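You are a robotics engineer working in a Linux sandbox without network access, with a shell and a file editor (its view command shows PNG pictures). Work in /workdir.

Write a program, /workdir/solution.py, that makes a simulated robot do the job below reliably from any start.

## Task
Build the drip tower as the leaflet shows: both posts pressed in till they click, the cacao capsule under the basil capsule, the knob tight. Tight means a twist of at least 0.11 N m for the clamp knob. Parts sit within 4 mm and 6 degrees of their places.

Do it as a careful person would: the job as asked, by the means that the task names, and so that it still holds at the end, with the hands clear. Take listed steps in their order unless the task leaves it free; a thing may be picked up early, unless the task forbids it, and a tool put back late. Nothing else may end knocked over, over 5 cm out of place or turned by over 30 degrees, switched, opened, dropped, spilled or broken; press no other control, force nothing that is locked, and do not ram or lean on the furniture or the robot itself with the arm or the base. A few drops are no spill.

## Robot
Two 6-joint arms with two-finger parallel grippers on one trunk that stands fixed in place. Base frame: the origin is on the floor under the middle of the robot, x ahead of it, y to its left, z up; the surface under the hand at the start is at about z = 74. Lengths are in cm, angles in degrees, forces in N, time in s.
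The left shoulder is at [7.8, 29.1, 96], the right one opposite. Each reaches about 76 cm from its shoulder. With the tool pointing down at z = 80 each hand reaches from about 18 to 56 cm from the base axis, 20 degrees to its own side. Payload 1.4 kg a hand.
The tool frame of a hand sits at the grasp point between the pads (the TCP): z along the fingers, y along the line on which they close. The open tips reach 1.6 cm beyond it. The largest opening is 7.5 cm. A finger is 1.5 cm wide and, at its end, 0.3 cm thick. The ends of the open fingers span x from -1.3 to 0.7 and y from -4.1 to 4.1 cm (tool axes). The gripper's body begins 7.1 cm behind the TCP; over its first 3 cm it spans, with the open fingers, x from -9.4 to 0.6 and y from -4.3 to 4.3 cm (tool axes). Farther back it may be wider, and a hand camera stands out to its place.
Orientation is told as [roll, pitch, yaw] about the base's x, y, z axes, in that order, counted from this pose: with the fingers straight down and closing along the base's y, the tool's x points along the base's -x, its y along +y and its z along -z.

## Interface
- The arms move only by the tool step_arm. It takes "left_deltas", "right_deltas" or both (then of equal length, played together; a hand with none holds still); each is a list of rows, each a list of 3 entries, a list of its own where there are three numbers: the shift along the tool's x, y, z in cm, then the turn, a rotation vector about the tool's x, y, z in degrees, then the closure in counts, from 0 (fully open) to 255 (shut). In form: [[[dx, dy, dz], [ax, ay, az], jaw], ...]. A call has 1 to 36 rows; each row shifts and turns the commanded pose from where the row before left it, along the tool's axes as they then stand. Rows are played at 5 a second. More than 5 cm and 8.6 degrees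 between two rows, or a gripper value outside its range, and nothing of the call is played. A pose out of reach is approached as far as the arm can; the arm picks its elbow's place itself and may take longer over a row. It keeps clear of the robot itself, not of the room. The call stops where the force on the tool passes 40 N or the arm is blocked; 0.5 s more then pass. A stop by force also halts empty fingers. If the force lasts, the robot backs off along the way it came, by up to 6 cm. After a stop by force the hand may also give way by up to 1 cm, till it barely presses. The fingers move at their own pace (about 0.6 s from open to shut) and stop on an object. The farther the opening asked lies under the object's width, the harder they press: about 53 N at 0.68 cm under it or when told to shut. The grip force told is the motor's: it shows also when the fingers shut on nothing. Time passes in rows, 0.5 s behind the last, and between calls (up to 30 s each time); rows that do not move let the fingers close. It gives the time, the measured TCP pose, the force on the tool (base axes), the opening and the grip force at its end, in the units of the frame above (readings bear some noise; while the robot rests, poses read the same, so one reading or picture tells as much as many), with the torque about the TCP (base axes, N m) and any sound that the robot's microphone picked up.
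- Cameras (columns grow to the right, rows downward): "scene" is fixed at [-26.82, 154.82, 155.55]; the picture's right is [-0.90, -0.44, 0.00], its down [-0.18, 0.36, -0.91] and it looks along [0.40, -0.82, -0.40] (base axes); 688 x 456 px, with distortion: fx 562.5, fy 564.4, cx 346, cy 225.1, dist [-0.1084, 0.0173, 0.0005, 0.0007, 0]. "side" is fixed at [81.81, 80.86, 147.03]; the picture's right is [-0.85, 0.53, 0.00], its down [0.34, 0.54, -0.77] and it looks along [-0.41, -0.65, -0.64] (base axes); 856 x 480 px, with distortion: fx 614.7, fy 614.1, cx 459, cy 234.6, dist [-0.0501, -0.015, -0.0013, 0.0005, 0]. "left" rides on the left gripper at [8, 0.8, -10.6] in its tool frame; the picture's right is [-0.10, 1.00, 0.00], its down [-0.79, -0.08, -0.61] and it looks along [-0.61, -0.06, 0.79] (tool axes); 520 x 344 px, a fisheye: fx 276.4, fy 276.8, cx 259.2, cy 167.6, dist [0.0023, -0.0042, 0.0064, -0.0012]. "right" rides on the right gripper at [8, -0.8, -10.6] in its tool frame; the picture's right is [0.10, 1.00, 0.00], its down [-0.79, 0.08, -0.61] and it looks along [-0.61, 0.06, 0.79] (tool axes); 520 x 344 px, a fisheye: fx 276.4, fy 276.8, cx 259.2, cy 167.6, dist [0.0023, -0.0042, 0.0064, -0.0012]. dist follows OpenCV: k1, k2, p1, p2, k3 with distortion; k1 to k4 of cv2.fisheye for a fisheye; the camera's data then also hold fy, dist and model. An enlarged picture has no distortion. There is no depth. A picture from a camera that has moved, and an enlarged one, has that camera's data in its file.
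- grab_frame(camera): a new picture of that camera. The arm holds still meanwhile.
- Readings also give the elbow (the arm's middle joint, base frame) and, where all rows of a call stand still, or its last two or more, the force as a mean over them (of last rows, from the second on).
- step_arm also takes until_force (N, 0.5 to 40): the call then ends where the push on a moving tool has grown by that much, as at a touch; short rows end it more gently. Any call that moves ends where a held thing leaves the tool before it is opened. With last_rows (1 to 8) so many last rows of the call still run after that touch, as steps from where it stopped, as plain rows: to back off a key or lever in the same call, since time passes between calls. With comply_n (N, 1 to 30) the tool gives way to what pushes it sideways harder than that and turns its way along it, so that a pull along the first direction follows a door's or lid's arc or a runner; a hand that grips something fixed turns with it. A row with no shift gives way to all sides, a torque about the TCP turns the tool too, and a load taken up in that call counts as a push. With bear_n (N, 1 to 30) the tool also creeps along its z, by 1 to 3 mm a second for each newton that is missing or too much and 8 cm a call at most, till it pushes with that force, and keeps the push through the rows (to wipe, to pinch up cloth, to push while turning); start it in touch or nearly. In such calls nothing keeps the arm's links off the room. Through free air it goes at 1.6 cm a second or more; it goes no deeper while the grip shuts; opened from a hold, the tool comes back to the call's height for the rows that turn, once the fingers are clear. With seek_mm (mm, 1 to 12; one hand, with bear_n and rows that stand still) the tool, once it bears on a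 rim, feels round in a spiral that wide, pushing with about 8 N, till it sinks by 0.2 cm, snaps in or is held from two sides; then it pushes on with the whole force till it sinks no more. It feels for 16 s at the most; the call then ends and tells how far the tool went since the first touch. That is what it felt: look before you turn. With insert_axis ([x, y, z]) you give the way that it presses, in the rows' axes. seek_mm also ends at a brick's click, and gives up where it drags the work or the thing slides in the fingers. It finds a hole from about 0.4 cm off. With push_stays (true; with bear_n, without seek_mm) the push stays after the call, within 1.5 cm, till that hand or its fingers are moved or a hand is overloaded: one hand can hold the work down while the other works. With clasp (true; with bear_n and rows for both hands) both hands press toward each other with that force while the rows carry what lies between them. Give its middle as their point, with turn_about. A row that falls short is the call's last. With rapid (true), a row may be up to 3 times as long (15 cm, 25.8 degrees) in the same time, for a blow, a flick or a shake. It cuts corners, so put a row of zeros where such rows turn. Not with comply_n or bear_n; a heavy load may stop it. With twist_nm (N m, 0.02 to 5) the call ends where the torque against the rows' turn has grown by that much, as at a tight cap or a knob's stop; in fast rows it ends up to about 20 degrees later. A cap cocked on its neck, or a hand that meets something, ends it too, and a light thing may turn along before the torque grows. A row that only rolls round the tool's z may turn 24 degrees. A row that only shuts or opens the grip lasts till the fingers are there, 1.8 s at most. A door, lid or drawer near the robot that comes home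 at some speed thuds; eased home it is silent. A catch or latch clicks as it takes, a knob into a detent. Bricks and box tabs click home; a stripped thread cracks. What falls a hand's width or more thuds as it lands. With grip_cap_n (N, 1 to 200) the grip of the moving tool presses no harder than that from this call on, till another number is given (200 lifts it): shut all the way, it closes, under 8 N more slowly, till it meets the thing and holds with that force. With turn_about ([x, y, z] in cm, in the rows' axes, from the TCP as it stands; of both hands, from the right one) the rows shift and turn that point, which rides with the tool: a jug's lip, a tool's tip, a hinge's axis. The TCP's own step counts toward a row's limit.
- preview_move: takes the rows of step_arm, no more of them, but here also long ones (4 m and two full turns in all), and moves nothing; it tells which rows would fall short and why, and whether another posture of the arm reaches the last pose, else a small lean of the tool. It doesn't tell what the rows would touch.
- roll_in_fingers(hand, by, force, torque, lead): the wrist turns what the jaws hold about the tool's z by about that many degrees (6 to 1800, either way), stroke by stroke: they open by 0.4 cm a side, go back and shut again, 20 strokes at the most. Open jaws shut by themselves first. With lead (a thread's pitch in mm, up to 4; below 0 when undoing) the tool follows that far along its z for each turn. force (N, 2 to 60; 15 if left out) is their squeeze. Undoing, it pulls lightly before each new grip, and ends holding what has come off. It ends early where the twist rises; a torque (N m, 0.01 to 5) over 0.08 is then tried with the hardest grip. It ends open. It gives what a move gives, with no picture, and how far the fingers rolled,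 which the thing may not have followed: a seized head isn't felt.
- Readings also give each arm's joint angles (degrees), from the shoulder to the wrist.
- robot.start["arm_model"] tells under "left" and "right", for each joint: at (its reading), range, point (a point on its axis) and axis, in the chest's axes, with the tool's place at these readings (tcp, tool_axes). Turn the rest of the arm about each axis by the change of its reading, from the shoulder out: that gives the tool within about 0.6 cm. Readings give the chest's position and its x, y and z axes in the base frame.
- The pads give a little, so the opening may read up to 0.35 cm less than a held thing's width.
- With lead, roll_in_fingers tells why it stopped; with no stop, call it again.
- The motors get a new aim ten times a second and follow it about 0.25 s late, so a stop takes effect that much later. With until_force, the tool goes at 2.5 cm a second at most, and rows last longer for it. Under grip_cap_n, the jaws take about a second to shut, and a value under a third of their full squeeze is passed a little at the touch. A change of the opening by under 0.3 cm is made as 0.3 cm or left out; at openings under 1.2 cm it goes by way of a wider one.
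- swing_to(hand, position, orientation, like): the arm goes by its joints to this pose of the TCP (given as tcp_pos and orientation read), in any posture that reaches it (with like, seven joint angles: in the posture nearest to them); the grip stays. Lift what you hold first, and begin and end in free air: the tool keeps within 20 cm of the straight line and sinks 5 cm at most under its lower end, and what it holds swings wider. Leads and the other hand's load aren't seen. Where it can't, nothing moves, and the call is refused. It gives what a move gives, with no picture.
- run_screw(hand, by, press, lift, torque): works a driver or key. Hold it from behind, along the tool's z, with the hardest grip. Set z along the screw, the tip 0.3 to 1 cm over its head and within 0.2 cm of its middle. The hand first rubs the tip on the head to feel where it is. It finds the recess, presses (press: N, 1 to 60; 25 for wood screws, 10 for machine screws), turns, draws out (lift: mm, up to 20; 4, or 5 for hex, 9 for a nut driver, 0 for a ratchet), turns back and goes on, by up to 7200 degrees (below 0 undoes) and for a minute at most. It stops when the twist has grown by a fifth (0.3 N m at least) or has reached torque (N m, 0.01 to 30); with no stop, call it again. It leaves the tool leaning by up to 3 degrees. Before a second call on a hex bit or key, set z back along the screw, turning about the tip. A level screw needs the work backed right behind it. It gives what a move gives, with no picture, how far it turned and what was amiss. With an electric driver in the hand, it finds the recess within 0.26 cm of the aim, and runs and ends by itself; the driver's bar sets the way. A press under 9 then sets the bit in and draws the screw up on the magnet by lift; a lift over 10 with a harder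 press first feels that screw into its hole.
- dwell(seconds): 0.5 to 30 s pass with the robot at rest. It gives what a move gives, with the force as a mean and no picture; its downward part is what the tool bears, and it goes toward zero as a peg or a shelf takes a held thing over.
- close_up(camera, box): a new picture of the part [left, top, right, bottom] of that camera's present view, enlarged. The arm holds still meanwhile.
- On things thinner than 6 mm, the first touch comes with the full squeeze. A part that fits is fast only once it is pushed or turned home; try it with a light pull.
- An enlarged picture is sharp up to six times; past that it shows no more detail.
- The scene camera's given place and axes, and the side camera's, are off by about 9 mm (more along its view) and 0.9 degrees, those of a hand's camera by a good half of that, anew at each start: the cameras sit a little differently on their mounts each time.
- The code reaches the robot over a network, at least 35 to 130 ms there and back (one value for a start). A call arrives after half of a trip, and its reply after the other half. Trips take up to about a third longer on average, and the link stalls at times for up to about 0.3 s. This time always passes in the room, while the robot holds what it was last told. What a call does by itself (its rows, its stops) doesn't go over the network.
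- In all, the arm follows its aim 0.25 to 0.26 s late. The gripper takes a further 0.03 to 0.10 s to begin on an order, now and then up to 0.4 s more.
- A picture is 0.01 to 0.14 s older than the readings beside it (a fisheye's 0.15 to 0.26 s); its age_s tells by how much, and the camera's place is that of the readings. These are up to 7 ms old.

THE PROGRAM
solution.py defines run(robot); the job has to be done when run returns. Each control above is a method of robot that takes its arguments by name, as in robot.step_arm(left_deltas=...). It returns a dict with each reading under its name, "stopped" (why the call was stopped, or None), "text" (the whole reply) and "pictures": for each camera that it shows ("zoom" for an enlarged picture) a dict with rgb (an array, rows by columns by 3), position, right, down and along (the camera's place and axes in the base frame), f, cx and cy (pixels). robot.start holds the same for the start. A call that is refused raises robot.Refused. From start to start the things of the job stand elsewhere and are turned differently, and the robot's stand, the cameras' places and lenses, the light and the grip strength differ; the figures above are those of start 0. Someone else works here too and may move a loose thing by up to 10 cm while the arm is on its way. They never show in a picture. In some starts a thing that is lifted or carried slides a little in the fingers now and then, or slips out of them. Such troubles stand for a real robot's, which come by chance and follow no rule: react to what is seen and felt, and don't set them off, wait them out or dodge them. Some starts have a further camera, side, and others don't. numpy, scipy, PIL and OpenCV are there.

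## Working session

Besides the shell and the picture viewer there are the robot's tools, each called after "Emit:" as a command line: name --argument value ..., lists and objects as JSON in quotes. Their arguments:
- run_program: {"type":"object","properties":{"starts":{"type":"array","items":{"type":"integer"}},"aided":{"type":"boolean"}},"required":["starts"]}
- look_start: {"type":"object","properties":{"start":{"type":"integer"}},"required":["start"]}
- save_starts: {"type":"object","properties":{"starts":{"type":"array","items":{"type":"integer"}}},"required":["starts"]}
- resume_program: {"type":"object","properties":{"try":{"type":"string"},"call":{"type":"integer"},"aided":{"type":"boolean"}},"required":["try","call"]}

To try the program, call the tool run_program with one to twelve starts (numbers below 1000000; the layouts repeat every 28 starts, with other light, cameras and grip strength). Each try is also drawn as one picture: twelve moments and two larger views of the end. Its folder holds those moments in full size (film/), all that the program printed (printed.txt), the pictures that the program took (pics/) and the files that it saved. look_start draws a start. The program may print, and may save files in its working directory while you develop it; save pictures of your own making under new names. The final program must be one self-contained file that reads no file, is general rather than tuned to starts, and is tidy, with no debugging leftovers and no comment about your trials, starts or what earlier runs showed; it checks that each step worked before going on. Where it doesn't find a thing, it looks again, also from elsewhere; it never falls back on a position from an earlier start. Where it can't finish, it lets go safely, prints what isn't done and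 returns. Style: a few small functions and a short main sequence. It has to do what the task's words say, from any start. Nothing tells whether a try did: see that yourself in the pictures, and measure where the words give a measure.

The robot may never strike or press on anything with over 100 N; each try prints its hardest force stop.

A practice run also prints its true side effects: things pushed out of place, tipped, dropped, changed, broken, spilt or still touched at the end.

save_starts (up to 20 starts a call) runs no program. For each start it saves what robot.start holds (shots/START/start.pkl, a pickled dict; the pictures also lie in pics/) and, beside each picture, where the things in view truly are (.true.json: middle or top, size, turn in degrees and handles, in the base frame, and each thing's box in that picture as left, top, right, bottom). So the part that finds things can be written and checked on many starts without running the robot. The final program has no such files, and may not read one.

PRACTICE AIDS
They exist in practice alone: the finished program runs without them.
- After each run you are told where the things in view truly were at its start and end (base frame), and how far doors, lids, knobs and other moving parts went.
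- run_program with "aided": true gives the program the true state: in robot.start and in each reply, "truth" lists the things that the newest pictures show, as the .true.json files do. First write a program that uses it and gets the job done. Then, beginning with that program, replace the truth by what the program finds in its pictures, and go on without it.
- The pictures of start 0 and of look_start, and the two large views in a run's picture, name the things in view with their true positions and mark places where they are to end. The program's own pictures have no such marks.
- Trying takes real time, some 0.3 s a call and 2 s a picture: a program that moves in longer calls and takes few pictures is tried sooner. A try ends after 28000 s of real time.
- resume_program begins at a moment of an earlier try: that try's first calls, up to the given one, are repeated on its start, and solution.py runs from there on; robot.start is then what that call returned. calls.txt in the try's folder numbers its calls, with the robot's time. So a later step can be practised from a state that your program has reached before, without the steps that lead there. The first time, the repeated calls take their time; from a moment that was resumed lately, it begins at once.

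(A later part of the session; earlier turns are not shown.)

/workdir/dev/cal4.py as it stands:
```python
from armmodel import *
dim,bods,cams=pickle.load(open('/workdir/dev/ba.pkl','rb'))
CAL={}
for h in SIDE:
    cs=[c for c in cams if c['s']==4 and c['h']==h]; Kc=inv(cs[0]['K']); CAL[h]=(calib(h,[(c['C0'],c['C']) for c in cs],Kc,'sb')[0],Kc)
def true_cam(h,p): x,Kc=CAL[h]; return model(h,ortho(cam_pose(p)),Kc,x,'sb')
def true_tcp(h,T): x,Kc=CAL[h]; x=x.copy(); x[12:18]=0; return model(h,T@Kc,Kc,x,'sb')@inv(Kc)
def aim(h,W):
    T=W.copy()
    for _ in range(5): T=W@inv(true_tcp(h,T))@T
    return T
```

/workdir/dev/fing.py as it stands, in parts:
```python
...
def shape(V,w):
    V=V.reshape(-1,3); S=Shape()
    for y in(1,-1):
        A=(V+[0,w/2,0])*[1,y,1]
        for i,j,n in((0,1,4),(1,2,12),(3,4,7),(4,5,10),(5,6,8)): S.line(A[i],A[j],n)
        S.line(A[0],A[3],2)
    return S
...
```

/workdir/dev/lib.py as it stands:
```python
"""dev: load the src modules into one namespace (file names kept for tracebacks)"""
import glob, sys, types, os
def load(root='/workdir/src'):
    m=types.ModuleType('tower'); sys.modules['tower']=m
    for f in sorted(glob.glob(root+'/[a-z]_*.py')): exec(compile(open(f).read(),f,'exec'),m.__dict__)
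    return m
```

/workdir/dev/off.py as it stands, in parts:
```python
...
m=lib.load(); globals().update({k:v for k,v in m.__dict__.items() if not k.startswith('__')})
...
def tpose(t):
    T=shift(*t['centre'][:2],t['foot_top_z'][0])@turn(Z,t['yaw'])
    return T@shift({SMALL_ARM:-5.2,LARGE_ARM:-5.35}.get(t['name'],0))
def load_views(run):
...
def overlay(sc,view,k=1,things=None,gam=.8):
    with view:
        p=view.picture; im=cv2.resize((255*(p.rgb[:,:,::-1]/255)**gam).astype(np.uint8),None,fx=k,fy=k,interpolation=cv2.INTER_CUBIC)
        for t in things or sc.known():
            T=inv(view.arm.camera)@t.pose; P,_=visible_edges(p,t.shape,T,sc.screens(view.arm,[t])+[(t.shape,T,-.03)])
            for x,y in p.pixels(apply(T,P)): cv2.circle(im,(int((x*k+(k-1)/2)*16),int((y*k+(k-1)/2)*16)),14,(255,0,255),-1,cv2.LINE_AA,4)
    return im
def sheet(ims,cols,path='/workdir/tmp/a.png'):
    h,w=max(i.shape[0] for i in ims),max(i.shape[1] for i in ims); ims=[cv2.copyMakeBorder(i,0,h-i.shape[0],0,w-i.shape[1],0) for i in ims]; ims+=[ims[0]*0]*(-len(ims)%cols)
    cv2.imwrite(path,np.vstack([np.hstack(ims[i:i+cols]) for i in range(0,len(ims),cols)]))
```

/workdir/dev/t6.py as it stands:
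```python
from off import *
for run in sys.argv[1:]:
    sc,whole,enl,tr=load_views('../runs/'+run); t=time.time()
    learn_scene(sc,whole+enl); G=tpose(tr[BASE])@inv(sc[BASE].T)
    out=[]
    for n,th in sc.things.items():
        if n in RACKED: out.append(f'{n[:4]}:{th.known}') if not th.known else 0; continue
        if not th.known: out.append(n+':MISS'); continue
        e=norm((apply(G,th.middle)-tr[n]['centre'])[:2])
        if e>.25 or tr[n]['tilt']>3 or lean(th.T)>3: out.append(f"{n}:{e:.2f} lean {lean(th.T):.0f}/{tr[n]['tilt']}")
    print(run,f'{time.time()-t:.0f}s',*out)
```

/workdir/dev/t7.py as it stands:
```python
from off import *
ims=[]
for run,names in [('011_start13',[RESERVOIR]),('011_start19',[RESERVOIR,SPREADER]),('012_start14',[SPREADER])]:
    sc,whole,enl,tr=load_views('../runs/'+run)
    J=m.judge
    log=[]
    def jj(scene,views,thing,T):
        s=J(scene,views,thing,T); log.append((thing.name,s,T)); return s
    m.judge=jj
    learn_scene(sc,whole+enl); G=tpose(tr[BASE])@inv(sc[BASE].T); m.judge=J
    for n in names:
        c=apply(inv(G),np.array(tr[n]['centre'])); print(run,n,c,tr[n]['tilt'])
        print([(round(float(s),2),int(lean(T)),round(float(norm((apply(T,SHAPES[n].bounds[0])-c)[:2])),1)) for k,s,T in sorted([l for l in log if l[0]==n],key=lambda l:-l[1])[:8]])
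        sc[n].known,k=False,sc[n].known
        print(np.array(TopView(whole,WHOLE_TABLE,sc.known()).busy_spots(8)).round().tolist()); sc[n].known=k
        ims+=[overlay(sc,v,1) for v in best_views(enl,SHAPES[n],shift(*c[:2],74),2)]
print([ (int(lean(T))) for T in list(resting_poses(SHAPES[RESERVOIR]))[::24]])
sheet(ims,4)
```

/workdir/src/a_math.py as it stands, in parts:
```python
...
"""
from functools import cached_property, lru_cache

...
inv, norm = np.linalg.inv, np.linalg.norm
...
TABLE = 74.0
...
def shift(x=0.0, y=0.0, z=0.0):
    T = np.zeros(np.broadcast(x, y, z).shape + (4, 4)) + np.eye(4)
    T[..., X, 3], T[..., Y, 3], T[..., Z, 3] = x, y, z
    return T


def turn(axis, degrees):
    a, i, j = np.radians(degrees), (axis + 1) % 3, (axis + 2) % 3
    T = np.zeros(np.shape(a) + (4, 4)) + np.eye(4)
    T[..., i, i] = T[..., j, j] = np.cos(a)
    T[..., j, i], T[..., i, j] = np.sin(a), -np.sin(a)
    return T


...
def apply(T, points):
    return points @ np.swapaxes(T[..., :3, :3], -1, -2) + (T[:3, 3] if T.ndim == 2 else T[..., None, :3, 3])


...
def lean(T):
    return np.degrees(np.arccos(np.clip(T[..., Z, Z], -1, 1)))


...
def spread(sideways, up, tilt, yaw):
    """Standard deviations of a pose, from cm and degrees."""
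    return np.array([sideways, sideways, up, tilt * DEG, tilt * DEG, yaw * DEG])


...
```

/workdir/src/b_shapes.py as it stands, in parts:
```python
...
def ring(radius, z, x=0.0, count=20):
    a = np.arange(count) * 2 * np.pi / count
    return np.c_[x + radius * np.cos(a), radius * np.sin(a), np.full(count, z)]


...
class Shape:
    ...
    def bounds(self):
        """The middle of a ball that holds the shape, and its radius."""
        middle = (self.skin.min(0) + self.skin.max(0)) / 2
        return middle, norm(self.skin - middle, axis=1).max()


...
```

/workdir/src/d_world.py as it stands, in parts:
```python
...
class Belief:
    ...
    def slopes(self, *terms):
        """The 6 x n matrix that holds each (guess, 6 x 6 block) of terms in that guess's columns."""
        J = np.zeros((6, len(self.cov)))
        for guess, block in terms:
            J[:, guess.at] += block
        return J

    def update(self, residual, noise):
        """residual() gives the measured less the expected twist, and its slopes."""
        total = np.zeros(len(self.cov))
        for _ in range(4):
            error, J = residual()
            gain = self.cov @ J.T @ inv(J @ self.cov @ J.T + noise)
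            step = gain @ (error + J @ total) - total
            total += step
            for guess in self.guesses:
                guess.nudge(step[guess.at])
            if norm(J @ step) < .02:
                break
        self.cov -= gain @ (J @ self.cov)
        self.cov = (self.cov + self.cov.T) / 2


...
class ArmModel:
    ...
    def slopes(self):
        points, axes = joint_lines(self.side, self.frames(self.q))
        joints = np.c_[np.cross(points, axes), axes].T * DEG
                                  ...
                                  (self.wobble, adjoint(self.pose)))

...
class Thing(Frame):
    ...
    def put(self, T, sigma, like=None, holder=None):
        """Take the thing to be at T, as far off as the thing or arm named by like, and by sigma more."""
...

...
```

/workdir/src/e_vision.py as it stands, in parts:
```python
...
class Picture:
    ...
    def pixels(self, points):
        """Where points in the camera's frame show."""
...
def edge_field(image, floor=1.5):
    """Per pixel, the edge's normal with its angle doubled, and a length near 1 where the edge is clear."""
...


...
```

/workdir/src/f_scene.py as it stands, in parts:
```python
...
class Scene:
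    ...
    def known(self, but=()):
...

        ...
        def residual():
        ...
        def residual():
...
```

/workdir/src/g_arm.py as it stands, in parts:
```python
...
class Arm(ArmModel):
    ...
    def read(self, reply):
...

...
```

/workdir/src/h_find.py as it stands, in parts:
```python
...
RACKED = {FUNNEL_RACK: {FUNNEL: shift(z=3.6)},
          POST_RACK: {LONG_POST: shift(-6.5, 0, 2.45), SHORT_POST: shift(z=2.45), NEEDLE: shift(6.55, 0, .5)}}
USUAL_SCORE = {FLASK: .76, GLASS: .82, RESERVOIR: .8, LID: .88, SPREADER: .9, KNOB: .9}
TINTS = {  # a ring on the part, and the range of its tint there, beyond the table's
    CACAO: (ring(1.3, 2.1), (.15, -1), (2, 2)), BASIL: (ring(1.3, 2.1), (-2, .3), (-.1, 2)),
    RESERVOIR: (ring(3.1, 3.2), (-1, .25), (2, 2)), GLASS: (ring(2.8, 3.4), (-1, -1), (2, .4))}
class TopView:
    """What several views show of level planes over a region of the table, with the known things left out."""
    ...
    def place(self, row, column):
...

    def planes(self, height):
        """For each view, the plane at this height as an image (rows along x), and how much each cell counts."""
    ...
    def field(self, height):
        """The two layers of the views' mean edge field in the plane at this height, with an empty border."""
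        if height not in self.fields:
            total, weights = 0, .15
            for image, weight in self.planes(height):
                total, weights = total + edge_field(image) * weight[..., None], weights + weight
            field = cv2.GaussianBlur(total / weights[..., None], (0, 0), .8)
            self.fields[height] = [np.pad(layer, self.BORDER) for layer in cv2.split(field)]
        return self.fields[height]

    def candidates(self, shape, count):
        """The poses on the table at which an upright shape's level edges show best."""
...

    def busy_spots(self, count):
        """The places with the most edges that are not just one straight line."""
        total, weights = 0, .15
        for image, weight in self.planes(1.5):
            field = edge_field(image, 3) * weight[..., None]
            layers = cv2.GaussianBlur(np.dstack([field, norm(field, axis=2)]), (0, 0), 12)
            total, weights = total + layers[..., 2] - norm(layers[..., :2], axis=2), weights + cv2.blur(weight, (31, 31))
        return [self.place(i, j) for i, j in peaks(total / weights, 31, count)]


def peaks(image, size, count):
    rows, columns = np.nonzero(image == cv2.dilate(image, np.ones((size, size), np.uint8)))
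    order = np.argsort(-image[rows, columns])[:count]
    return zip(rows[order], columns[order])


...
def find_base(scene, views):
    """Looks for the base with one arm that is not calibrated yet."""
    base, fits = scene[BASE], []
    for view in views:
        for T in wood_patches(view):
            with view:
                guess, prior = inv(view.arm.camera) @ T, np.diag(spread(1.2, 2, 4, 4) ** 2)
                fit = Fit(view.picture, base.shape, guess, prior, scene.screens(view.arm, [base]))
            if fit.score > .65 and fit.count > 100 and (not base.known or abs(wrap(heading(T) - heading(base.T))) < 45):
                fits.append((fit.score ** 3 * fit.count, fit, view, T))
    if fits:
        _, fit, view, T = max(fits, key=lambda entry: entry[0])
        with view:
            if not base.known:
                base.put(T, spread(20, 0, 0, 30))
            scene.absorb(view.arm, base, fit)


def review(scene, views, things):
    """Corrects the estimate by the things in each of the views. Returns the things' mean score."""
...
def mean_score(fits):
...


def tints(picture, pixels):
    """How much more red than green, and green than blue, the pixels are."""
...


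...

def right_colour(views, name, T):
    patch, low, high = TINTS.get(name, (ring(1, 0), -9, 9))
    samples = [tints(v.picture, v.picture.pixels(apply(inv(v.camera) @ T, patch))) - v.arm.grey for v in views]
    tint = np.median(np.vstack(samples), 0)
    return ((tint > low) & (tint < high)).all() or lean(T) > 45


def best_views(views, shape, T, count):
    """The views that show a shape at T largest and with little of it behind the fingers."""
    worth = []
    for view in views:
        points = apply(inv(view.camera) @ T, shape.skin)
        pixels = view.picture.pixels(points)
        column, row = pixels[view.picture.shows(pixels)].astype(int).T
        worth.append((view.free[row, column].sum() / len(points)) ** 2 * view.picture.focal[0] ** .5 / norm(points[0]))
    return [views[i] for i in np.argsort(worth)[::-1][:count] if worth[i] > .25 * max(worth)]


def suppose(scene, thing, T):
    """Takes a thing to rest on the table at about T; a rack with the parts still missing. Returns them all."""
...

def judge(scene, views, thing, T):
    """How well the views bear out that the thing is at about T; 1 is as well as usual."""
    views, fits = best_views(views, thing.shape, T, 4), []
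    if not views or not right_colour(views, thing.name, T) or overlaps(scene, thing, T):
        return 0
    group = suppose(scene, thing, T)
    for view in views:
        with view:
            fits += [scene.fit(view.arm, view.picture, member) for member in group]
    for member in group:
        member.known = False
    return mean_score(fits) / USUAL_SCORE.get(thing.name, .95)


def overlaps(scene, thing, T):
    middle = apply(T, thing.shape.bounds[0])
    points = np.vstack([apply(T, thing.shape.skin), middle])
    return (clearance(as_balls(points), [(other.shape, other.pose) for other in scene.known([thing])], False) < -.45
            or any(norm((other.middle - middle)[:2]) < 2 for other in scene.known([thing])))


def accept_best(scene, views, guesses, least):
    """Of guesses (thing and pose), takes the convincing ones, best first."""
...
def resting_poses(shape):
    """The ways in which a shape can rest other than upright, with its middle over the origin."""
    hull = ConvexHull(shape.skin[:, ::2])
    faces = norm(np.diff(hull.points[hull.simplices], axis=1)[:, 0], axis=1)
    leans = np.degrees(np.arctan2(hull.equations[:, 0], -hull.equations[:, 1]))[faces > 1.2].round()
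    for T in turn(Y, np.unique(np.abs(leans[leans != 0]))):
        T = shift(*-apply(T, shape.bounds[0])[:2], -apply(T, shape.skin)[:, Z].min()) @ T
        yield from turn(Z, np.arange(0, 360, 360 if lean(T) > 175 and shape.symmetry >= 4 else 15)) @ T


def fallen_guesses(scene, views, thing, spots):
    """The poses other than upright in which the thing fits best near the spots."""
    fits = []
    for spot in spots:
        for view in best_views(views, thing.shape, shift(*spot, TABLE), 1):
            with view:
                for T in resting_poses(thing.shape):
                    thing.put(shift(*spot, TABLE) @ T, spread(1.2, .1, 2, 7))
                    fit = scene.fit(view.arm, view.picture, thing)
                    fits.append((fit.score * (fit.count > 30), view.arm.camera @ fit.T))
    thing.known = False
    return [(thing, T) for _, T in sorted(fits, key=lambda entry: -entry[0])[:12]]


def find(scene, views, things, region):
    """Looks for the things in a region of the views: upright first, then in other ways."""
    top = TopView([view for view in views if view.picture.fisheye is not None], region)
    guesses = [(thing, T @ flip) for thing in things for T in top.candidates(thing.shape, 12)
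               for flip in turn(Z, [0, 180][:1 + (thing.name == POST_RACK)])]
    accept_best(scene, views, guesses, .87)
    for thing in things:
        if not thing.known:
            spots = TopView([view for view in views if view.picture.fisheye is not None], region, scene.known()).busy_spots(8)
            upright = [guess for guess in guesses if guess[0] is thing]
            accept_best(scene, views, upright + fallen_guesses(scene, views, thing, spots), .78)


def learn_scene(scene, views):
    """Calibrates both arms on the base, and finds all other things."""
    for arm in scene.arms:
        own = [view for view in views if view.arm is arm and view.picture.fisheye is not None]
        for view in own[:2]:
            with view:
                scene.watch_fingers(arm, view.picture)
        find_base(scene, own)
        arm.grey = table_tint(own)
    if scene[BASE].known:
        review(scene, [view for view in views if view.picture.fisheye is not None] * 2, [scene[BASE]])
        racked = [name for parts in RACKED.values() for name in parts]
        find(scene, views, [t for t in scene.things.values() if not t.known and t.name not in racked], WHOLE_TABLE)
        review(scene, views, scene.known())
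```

View /workdir/tmp/a.png

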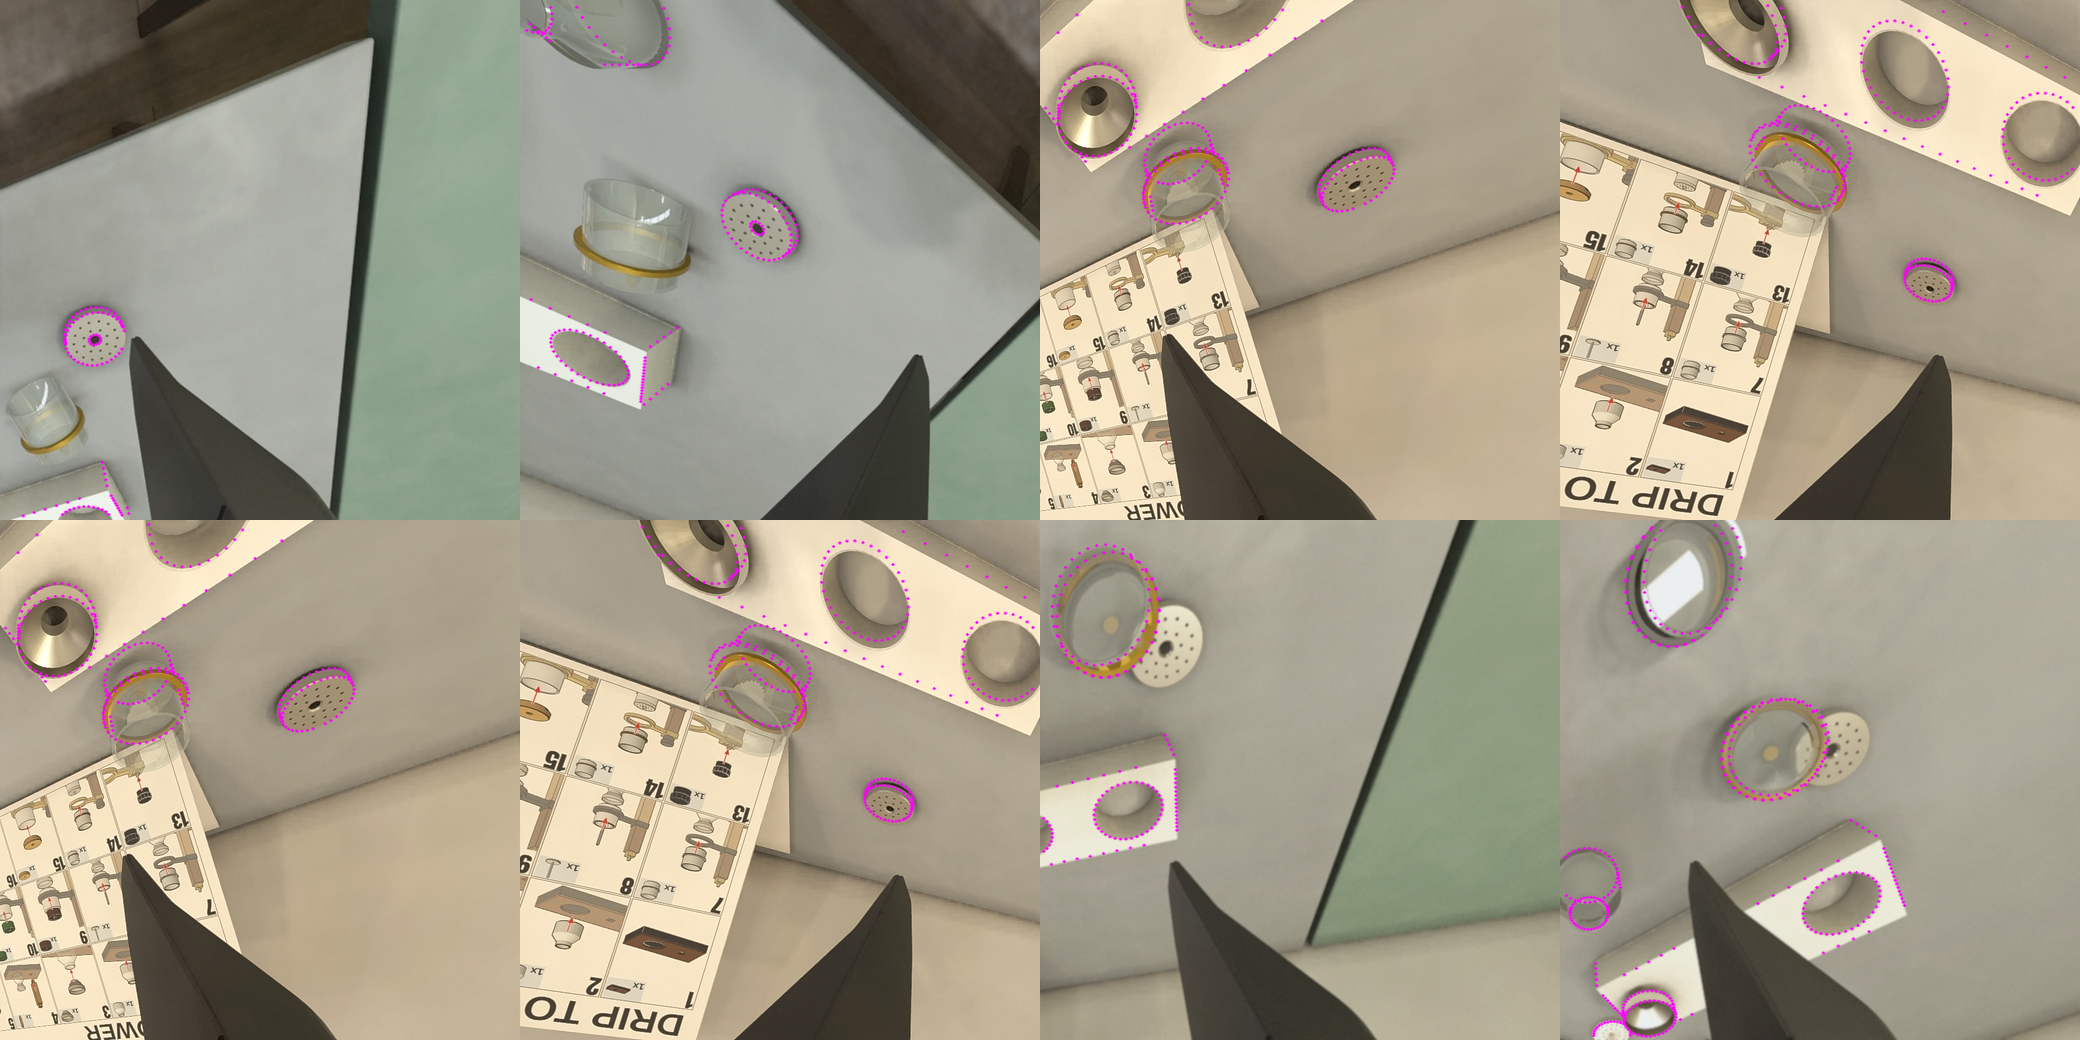

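```bash
cd /workdir/src; python3 - <<'E'
s=open('h_find.py').read()
s=s.replace('''            total, weights = 0, .15
            for image, weight in self.planes(height):''','''            total, weights = 0, .05
            for image, weight in self.planes(height):''')
a=s.index('    def busy_spots'); b=s.index('def peaks')
s=s[:a]+'''    def busy_spots(self, count):
        """The places with the most edges, not counting long straight lines."""
        total, weights = 0, .05
        for image, weight in self.planes(2):
            field = edge_field(image, 3) * weight[..., None]
            lines = norm(cv2.GaussianBlur(field, (0, 0), 30), axis=2)
            total = total + cv2.GaussianBlur(norm(field, axis=2), (0, 0), 10) - 2 * lines
            weights = weights + cv2.blur(weight, (31, 31))
        return [self.place(i, j) for i, j in peaks(total / weights, 31, count)]


'''+s[b:]
a=s.index('def find(scene'); b=s.index('def learn_scene')
s=s[:a]+'''def upright_guesses(top, things):
    return [(thing, T @ flip) for thing in things if not thing.known for T in top.candidates(thing.shape, 8)
            for flip in turn(Z, [0, 180][:1 + (thing.name == POST_RACK)])]


def find(scene, views, things, region):
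    """Looks for the things in a region of the views: upright first, then fallen over."""
    whole = [view for view in views if view.picture.fisheye is not None]
    for least in (.93, .87):
        accept_best(scene, views, upright_guesses(TopView(whole, region, scene.known()), things), least)
    for thing in things:
        if not thing.known:
            top = TopView(whole, region, scene.known())
            spots = top.busy_spots(int(top.cells.prod() ** .5 / 30))
            accept_best(scene, views, upright_guesses(top, [thing]) + fallen_guesses(scene, views, thing, spots), .82)


'''+s[b:]
s=s.replace('''    return mean_score(fits) / USUAL_SCORE.get(thing.name, .95)''','''    return mean_score(fits) / USUAL_SCORE.get(thing.name, .95) - .05 * (lean(T) > 170)''')
open('h_find.py','w').write(s)
E
cd ../dev; sed -i 's/        sc\[n\].known,k=False.*/        k=sc[n].known; sc[n].known=False/; s/busy_spots(8)/busy_spots(16)/' t7.py; (python3 t7.py & python3 t6.py 011_start5 011_start19 012_start14; wait)
```

```text
011_start13 rum reservoir [50.65 29.29 77.3 ] 96
[(0.87, 97, 0.1), (0.87, 100, 0.4), (0.81, 81, 0.6), (0.73, 99, 38.3), (0.73, 91, 0.6), (0.59, 75, 31.0), (0.57, 0, 60.7), (0.56, 72, 62.0)]
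[[80.0, -30.0], [78.0, -21.0], [74.0, 2.0], [76.0, -15.0], [75.0, -6.0], [49.0, 29.0], [21.0, 55.0], [29.0, 55.0], [28.0, -54.0], [29.0, 31.0], [59.0, -43.0], [63.0, 34.0], [29.0, -33.0], [50.0, 56.0], [51.0, -5.0], [29.0, -44.0]]
011_start19 rum reservoir [68.54 19.5  77.7 ] 0
[(0.86, 94, 0.5), (0.86, 96, 0.4), (0.75, 76, 13.2), (0.7, 98, 30.8), (0.55, 0, 25.6), (0.0, 0, 34.0), (0.0, 0, 38.2), (0.0, 0, 19.6)]
[[67.0, 20.0], [75.0, 12.0], [76.0, -12.0], [78.0, -19.0], [27.0, -63.0], [75.0, 5.0], [25.0, 60.0], [19.0, 60.0], [24.0, -52.0], [43.0, 47.0], [57.0, 12.0], [22.0, 51.0], [24.0, -26.0], [57.0, 42.0], [56.0, -31.0], [42.0, -26.0]]
011_start19 drip spreader [78.63 31.01 74.8 ] 0
[(0.96, 0, 0.5), (0.63, 0, 70.6), (0.61, 0, 14.2), (0.6, 0, 39.2), (0.57, 0, 47.2), (0.56, 0, 80.6), (0.56, 0, 70.2), (0.54, 0, 38.9)]
[[75.0, 12.0], [76.0, -12.0], [78.0, -19.0], [27.0, -63.0], [76.0, 31.0], [25.0, 60.0], [19.0, 60.0], [24.0, -52.0], [43.0, 47.0], [57.0, 12.0], [22.0, 51.0], [24.0, -26.0], [57.0, 42.0], [56.0, -31.0], [42.0, -26.0], [44.0, -42.0]]
012_start14 drip spreader [43.26 43.12 74.8 ] 0
[(0.87, 0, 0.4), (0.84, 0, 0.4), (0.83, 178, 0.5), (0.74, 0, 69.3), (0.69, 0, 21.0), (0.67, 176, 61.1), (0.63, 0, 4.4), (0.62, 0, 4.4)]
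[[70.0, 13.0], [71.0, -10.0], [73.0, -18.0], [69.0, 5.0], [70.0, -4.0], [16.0, 59.0], [42.0, 44.0], [84.0, -17.0], [21.0, -61.0], [82.0, 3.0], [46.0, 61.0], [83.0, -7.0], [37.0, 37.0], [33.0, 8.0], [54.0, 16.0], [53.0, -16.0]]
[24, 73, 98, 180]
011_start5 43s rum reservoir:0.06 lean 29/27
011_start19 44s rum reservoir:0.35 lean 96/0
012_start14 51s infusion glass:0.33 lean 0/0 rum reservoir:0.23 lean 24/27 cacao capsule:0.41 lean 0/0 basil capsule:0.37 lean 0/0 drip spreader:0.27 lean 0/0 valve needle:0.25 lean 1/2 short post:0.25 lean 0/0 small ring arm:0.25 lean 0/0
```

```bash
cd /workdir/src; python3 - <<'E'
s=open('h_find.py').read()
s=s.replace('''    """The ways in which a shape can rest other than upright, with its middle over the origin."""''','''    """The ways in which a shape can rest on the table, with its middle over the origin."""''')
s=s.replace('''np.unique(np.abs(leans[leans != 0]))):''','''np.unique(np.abs(np.r_[0, leans]))):''')
s=s.replace('''360 if lean(T) > 175 and shape.symmetry >= 4 else 15''','''360 if abs(lean(T) - 90) > 85 and shape.symmetry > 4 else 15''')
s=s.replace('''    """The poses other than upright in which the thing fits best near the spots."""
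    fits = []''','''    """The poses in which the thing fits best near the spots."""
    fits = []''').replace('fallen_guesses','spot_guesses')
s=s.replace('''fits.append((fit.score * (fit.count > 30), view''','''fits.append((fit.score * (fit.count > 30) + .1 * (lean(T) < 1), view''')
open('h_find.py','w').write(s)
E
cd ../dev; (python3 t6.py 011_start19 & python3 t6.py 011_start13; wait); cat bot2.py | head -60; ls /workdir/runs/010_start4 /workdir/runs/010_start4/pics | head -30
```

```text
011_start19 43s rum reservoir:0.35 lean 96/0
011_start13 45s rum reservoir:0.14 lean 96/96
from cal4 import *
from parts0 import true_pose
np.set_printoptions(precision=2,suppress=True,linewidth=190)
def jac(h,q):
    F=chain(h,q); p=F[6][:3,3]; A=[T[:3,:3]@a for T,a in zip(F,AX(h))]
    return np.array([np.r_[np.cross(a,p-T[:3,3])/100,a] for T,a in zip(F,A)]).T
class Bot2(Bot):
    def __init__(s,robot):
        super().__init__(robot); s.cmd={h:s.tcp(h) for h in SIDE}; s.data=[]
    def q(s,h): return ik(h,s.tcp(h))
    def run(s,h,P,**kw):
        rows=rows_between([s.cmd[h]]+P,s.jaw[h])
        for i in range(0,len(rows),36):
            s.r=s.robot.step_arm(**{h+'_deltas':rows[i:i+36]},**kw); s.cmd[h]=P[min(i+35,len(P)-1)]
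            if s.r['stopped']: print('STOP',s.r['stopped']); s.cmd[h]=s.tcp(h); break
        q=s.q(h); qc=ik(h,s.cmd[h]); tau=jac(h,q).T@np.r_[s.r[h+'_wrist_force'],s.r[h+'_moment']]
        s.data.append((h,q,qc,tau,s.r['t']))
    def goq(s,h,qb,step=3.5,**kw):
        qa=ik(h,s.cmd[h]); n=1
        while True:
            P=[fk(h,qa+(qb-qa)*u) for u in np.linspace(0,1,n+1)]; g=np.max([gap(a,b) for a,b in zip(P,P[1:])],0)
            if g[0]<step and g[1]<2*step: break
            n+=1
        s.run(h,P[1:],**kw)
    def go(s,h,W,step=3.5,**kw): s.goq(h,ik(h,aim(h,W)),step,**kw)
    def tell(s,h,tag):
        _,q,qc,tau,t=s.data[-1]; r=s.r; print(tag.ljust(6),'dq',qc-q,'tau',tau,'F',r[h+'_wrist_force'],'w',r[h+'_gripper_width'],r[h+'_finger_force'],'tip',apply(true_tcp(h,s.tcp(h)),np.array([.1,0,1.45])),flush=True)
    def tr(s,n):
        r=s.robot.grab_frame(camera='scene'); t=truths(r).get(n); print('   ',n,t and (t['centre'],t['yaw'],t.get('tilt'),t['foot_top_z'])); return t and true_pose(t)
    def save(s): super().save(); pickle.dump(s.data,open('data.pkl','wb'))
def site(p,az,tilt): return grip_pose(p,az,tilt)@pose(p=(-.1,0,-1.45))
def up(z): return pose(p=(0,0,z))
/workdir/runs/010_start4:
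calls.txt
data.pkl
film
film.png
log.pkl
pics
printed.txt
solution.py

/workdir/runs/010_start4/pics:
000_left.json
000_left.png
000_right.json
000_right.png
000_scene.json
000_scene.png
000_side.json
000_side.png
001_scene.json
001_scene.png
013_right.json
013_right.png
016_right.json
016_right.png
017_left.json
017_left.png
018_scene.json
018_scene.png
023_scene.json
```

```bash
cd /workdir/dev; cat > t7.py <<'E'
from off import *
sc,whole,enl,tr=load_views('../runs/011_start19')
J=m.judge; log=[]
def jj(scene,views,thing,T):
    s=J(scene,views,thing,T); log.append((thing.name,s,T)); return s
m.judge=jj
learn_scene(sc,whole+enl); G=tpose(tr[BASE])@inv(sc[BASE].T); m.judge=J
n=RESERVOIR; th=sc[n]; T0=th.T; th.known=False
T=inv(G)@tpose(tr[n]); vs=best_views(whole+enl,th.shape,T,4)
print(judge(sc,whole+enl,th,T),overlaps(sc,th,T),right_colour(vs,n,T),[np.median(tints(v.picture, v.picture.pixels(apply(inv(v.camera) @ T, TINTS[n][0]))) - v.arm.grey,0) for v in vs])
ims=[]
for P in (T,T0):
    th.put(P,spread(.1,.1,1,1)); 
    for v in vs:
        u=v.picture.pixels(apply(inv(v.camera),th.middle)); im=overlay(sc,v,2); x,y=np.clip(2*u-170,0,None).astype(int); ims.append(im[y:y+340,x:x+340])
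sheet(ims,4)
E
python3 t7.py
```

```text
0 False False [array([0.12, 0.3 ], dtype=float32), array([0.  , 0.03], dtype=float32), array([0.13, 0.35], dtype=float32), array([0.11, 0.27], dtype=float32)]
```

View /workdir/tmp/a.png

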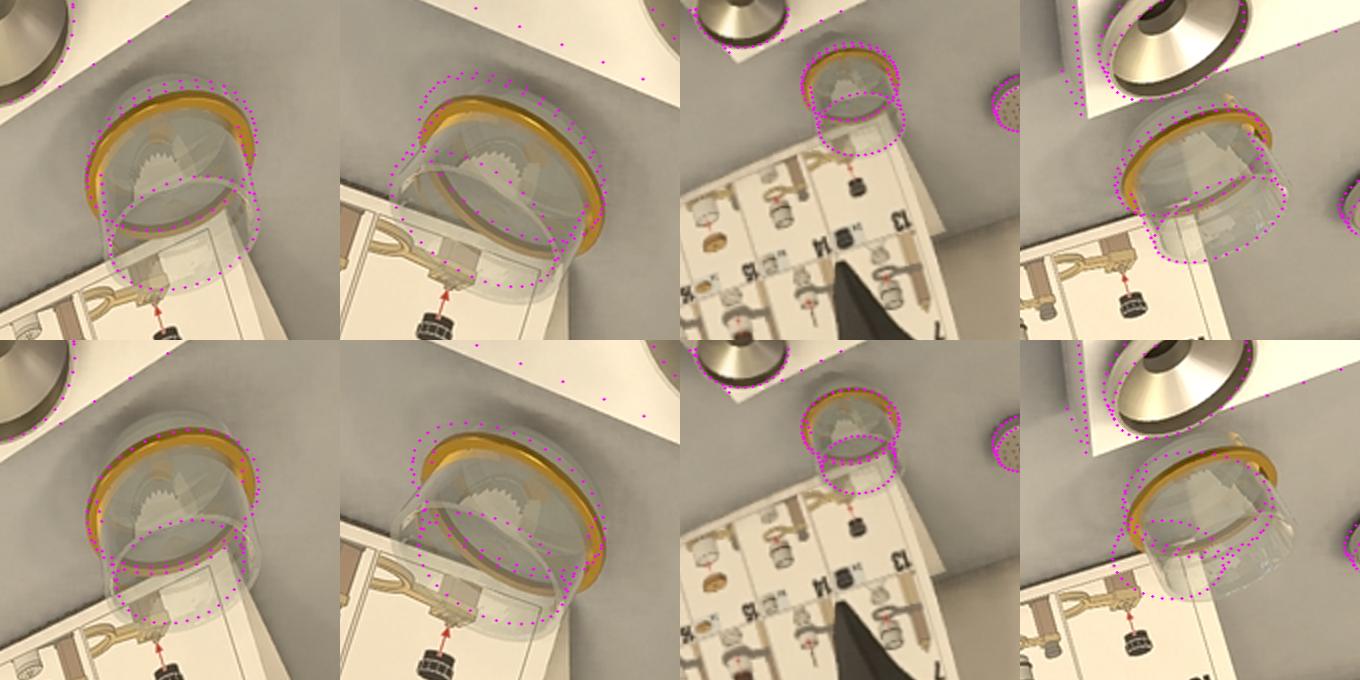

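```bash
cd /workdir/src; python3 - <<'E'
s=open('a_math.py').read()
s=s.replace("from functools","from contextlib import contextmanager\nfrom functools")
open('a_math.py','w').write(s)
s=open('d_world.py').read()
s=s.replace('''    def update(self, residual, noise):
        """residual() gives the measured less the expected twist, and its slopes."""
        total = np.zeros(len(self.cov))
''','''    @contextmanager
    def trial(self):
        """Whatever is taken to be so within the block is forgotten after it."""
        cov, states = self.cov.copy(), [dict(vars(guess)) for guess in self.guesses]
        try:
            yield
        finally:
            self.cov = cov
            for guess, state in zip(self.guesses, states):
                vars(guess).update(state)

    def update(self, residual, noise):
        """residual() gives the measured less the expected twist, and its slopes. Surprises count for less."""
        total = np.zeros(len(self.cov))
        error, J = residual()
        noise = noise * max(1, error @ np.linalg.solve(J @ self.cov @ J.T + noise, error) / 15) ** 2
''')
open('d_world.py','w').write(s)
s=open('h_find.py').read()
a=s.index('def right_colour'); b=s.index('def best_views')
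s=s[:a]+'''def right_colour(views, thing):
    patch, low, high = TINTS.get(thing.name, (ring(1, 0), -9, 9))
    points = apply(thing.pose, patch)
    tint = np.median([tints(v.picture, v.picture.pixels(apply(inv(v.camera), points))) - v.arm.grey for v in views], (0, 1))
    return ((tint > low) & (tint < high)).all() or lean(thing.pose) > 45


'''+s[b:]
a=s.index('def judge'); b=s.index('def overlaps')
s=s[:a]+'''def judge(scene, views, thing, T):
    """How well the views together bear out that the thing is at about T; 1 is as well as usual."""
    views, usual = best_views(views, thing.shape, T, 4), USUAL_SCORE.get(thing.name, .95)
    if not views or overlaps(scene, thing, T):
        return 0
    with scene.belief.trial():
        group = suppose(scene, thing, T)
        if review(scene, views, group) < .7 * usual or not right_colour(views, thing):
            return 0
        return review(scene, views, group) / usual - .05 * (lean(T) > 170)


'''+s[b:]
s=s.replace('''            with view:
                for T in resting_poses(thing.shape):
                    thing.put(shift(*spot, TABLE) @ T, spread(1.2, .1, 2, 7))
                    fit = scene.fit(view.arm, view.picture, thing)
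                    fits.append((fit.score * (fit.count > 30) + .1 * (lean(T) < 1), view.arm.camera @ fit.T))
    thing.known = False
''','''            with scene.belief.trial(), view:
                for T in resting_poses(thing.shape):
                    thing.put(shift(*spot, TABLE) @ T, spread(1.2, .1, 2 * (lean(T) > 1), 7))
                    fit = scene.fit(view.arm, view.picture, thing)
                    fits.append((fit.score * (fit.count > 30) + .1 * (lean(T) < 1), view.arm.camera @ fit.T))
''')
open('h_find.py','w').write(s)
E
cd ../dev; cat > t6.py <<'E'
from off import *
for run in sys.argv[1:]:
    sc,whole,enl,tr=load_views('../runs/'+run); t=time.time()
    J=m.judge; log=[]
    def jj(scene,views,thing,T):
        s=J(scene,views,thing,T); log.append((thing.name,s,T)); return s
    m.judge=jj
    learn_scene(sc,whole+enl); G=tpose(tr[BASE])@inv(sc[BASE].T); m.judge=J
    out=[]
    for n,th in sc.things.items():
        if not th.known: out.append(n+':MISS'); continue
        L=[(s,norm(apply(T,th.shape.bounds[0])-th.middle)<1 and T[:3,2]@th.T[:3,2]>.9 and (th.shape.symmetry>1 or T[:3,0]@th.T[:3,0]>.9)) for k,s,T in log if k==n]
        if L: out.append(f"{n.split()[-1][:3]} {max([s for s,g in L if g]+[0])*100:.0f}/{max([s for s,g in L if not g]+[0])*100:.0f}")
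        if n in RACKED: continue
        e=norm((apply(G,th.middle)-tr[n]['centre'])[:2])
        if e>.45 or tr[n]['tilt']>3 or lean(th.T)>3: out.append(f"[{n}:{e:.2f} lean {lean(th.T):.0f}/{tr[n]['tilt']}]")
    print(run,f'{time.time()-t:.0f}s',*out,round(review(sc,enl,sc.known()),3))
E
(python3 t6.py 011_start5 011_start13 011_start0 &  python3 t6.py  011_start19 012_start14 012_start0; wait)
```

```text
011_start5 55s fla 110/0 gla 100/83 res 108/89 [rum reservoir:0.06 lean 29/27] fil 105/0 cap 104/0 cap 104/0 spr 104/80 lid 94/79 kno 106/73 arm 102/82 arm 99/80 rac 101/0 rac 99/0 0.929
011_start13 54s fla 106/0 gla 95/0 res 84/0 [rum reservoir:0.13 lean 96/96] fil 104/0 cap 100/103 cap 103/0 spr 97/0 lid 106/77 kno 106/0 arm 95/0 arm 94/0 rac 99/0 rac 96/0 0.885
011_start0 34s fla 99/0 gla 93/76 res 91/0 fil 102/76 cap 103/0 cap 99/0 spr 96/77 lid 99/74 kno 107/0 arm 99/0 arm 98/0 rac 98/0 rac 92/0 0.895
011_start19 54s fla 106/0 gla 97/82 rum reservoir:MISS fil 106/0 cap 102/0 cap 103/0 spr 89/0 lid 107/81 kno 102/0 arm 97/75 arm 100/72 rac 99/0 rac 97/0 0.89
012_start14 64s fla 90/0 gla 93/0 res 88/0 [rum reservoir:0.29 lean 17/27] fil 104/0 cap 103/0 cap 102/0 spr 92/88 [drip spreader:69.61 lean 176/0] lid 99/72 kno 99/0 arm 100/0 arm 93/71 rac 99/0 rac 98/0 0.891
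012_start0 57s fla 100/0 gla 98/74 res 97/0 fil 101/0 cap 103/0 cap 98/0 spr 98/0 lid 104/76 kno 104/0 arm 97/70 arm 99/0 rac 83/79 rac 95/0 0.894
```

```bash
cd /workdir/dev; cat > t7.py <<'E'
from off import *
run,n=sys.argv[1],getattr(m,sys.argv[2])
sc,whole,enl,tr=load_views('../runs/'+run)
J=m.judge; log=[]; ims=[]
def jj(scene,views,thing,T):
    s=J(scene,views,thing,T)
    if thing.name==n and (s>.75 or n in tr and norm(apply(tpose(tr[BASE])@inv(sc[BASE].T)@T,thing.shape.bounds[0])-tr[n]['centre'])<1.5):
        with scene.belief.trial():
            vs=best_views(views,thing.shape,T,4); g=suppose(scene,thing,T); r=review(scene,vs,g); row=[]
            for v in vs[:3]:
                u=v.picture.pixels(apply(inv(v.camera),thing.middle)); k=1 if n in RACKED else 2; im=overlay(sc,v,k); x,y=np.clip(k*u-140,0,None).astype(int); row.append(im[y:y+280,x:x+280])
            log.append((s,round(r,2),right_colour(vs,thing),thing.middle,round(lean(T)),row))
    return s
m.judge=jj
learn_scene(sc,whole+enl); log.sort(key=lambda l:-l[0]-l[1])
for l in log[:4]: print(run,l[:5])
pickle.dump([im for l in log[:2] for im in l[5]],open(f'../tmp/{run}.pkl','wb'))
E
(python3 t7.py 011_start13 CACAO; python3 t7.py 011_start19 RESERVOIR) & (python3 t7.py 012_start14 SPREADER; python3 t7.py 012_start0 FUNNEL_RACK); wait; python3 -c "
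from off import *
sheet([i for r in '011_start13 011_start19 012_start14 012_start0'.split() for i in (pickle.load(open(f'../tmp/{r}.pkl','rb'))+[np.zeros((9,9,3),np.uint8)]*6)[:6]],6)"
```

```text
011_start13 (np.float64(1.0040806646807863), np.float64(0.95), np.True_, array([ 49.77, -45.57,  75.06]), 0)
011_start13 (np.float64(1.030241967217937), np.float64(0.8), np.True_, array([ 43.48, -42.87,  75.06]), 0)
012_start14 (np.float64(0.9178712865873909), np.float64(0.85), np.True_, array([ 32.61, -25.63,  74.62]), 179)
012_start14 (np.float64(0.8836162256311145), np.float64(0.79), np.True_, array([43.53, 43.22, 74.79]), 0)
012_start14 (np.float64(0.8818459983857818), np.float64(0.79), np.True_, array([43.52, 43.24, 74.76]), 0)
012_start14 (np.float64(0.8380180348539322), np.float64(0.8), np.True_, array([43.68, 43.31, 74.95]), 178)
011_start19 (np.float64(0.8111206672791683), np.float64(0.63), np.True_, array([69.07, 19.31, 77.23]), 95)
011_start19 (np.float64(0.7954381879359148), np.float64(0.64), np.True_, array([68.93, 19.31, 77.5 ]), 97)
011_start19 (0, np.float64(0.82), np.False_, array([68.94, 19.42, 77.66]), 0)
011_start19 (0, np.float64(0.82), np.False_, array([68.84, 19.43, 77.75]), 0)
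012_start0 (np.float64(0.8300860046654248), np.float64(0.79), np.True_, array([60.83, 36.43, 76.23]), 0)
012_start0 (np.float64(0.829570428721571), np.float64(0.79), np.True_, array([60.95, 36.6 , 76.2 ]), 0)
012_start0 (np.float64(0.829531647294288), np.float64(0.79), np.True_, array([60.96, 36.6 , 76.2 ]), 0)
012_start0 (np.float64(0.8292847419773121), np.float64(0.79), np.True_, array([60.96, 36.6 , 76.2 ]), 0)
```

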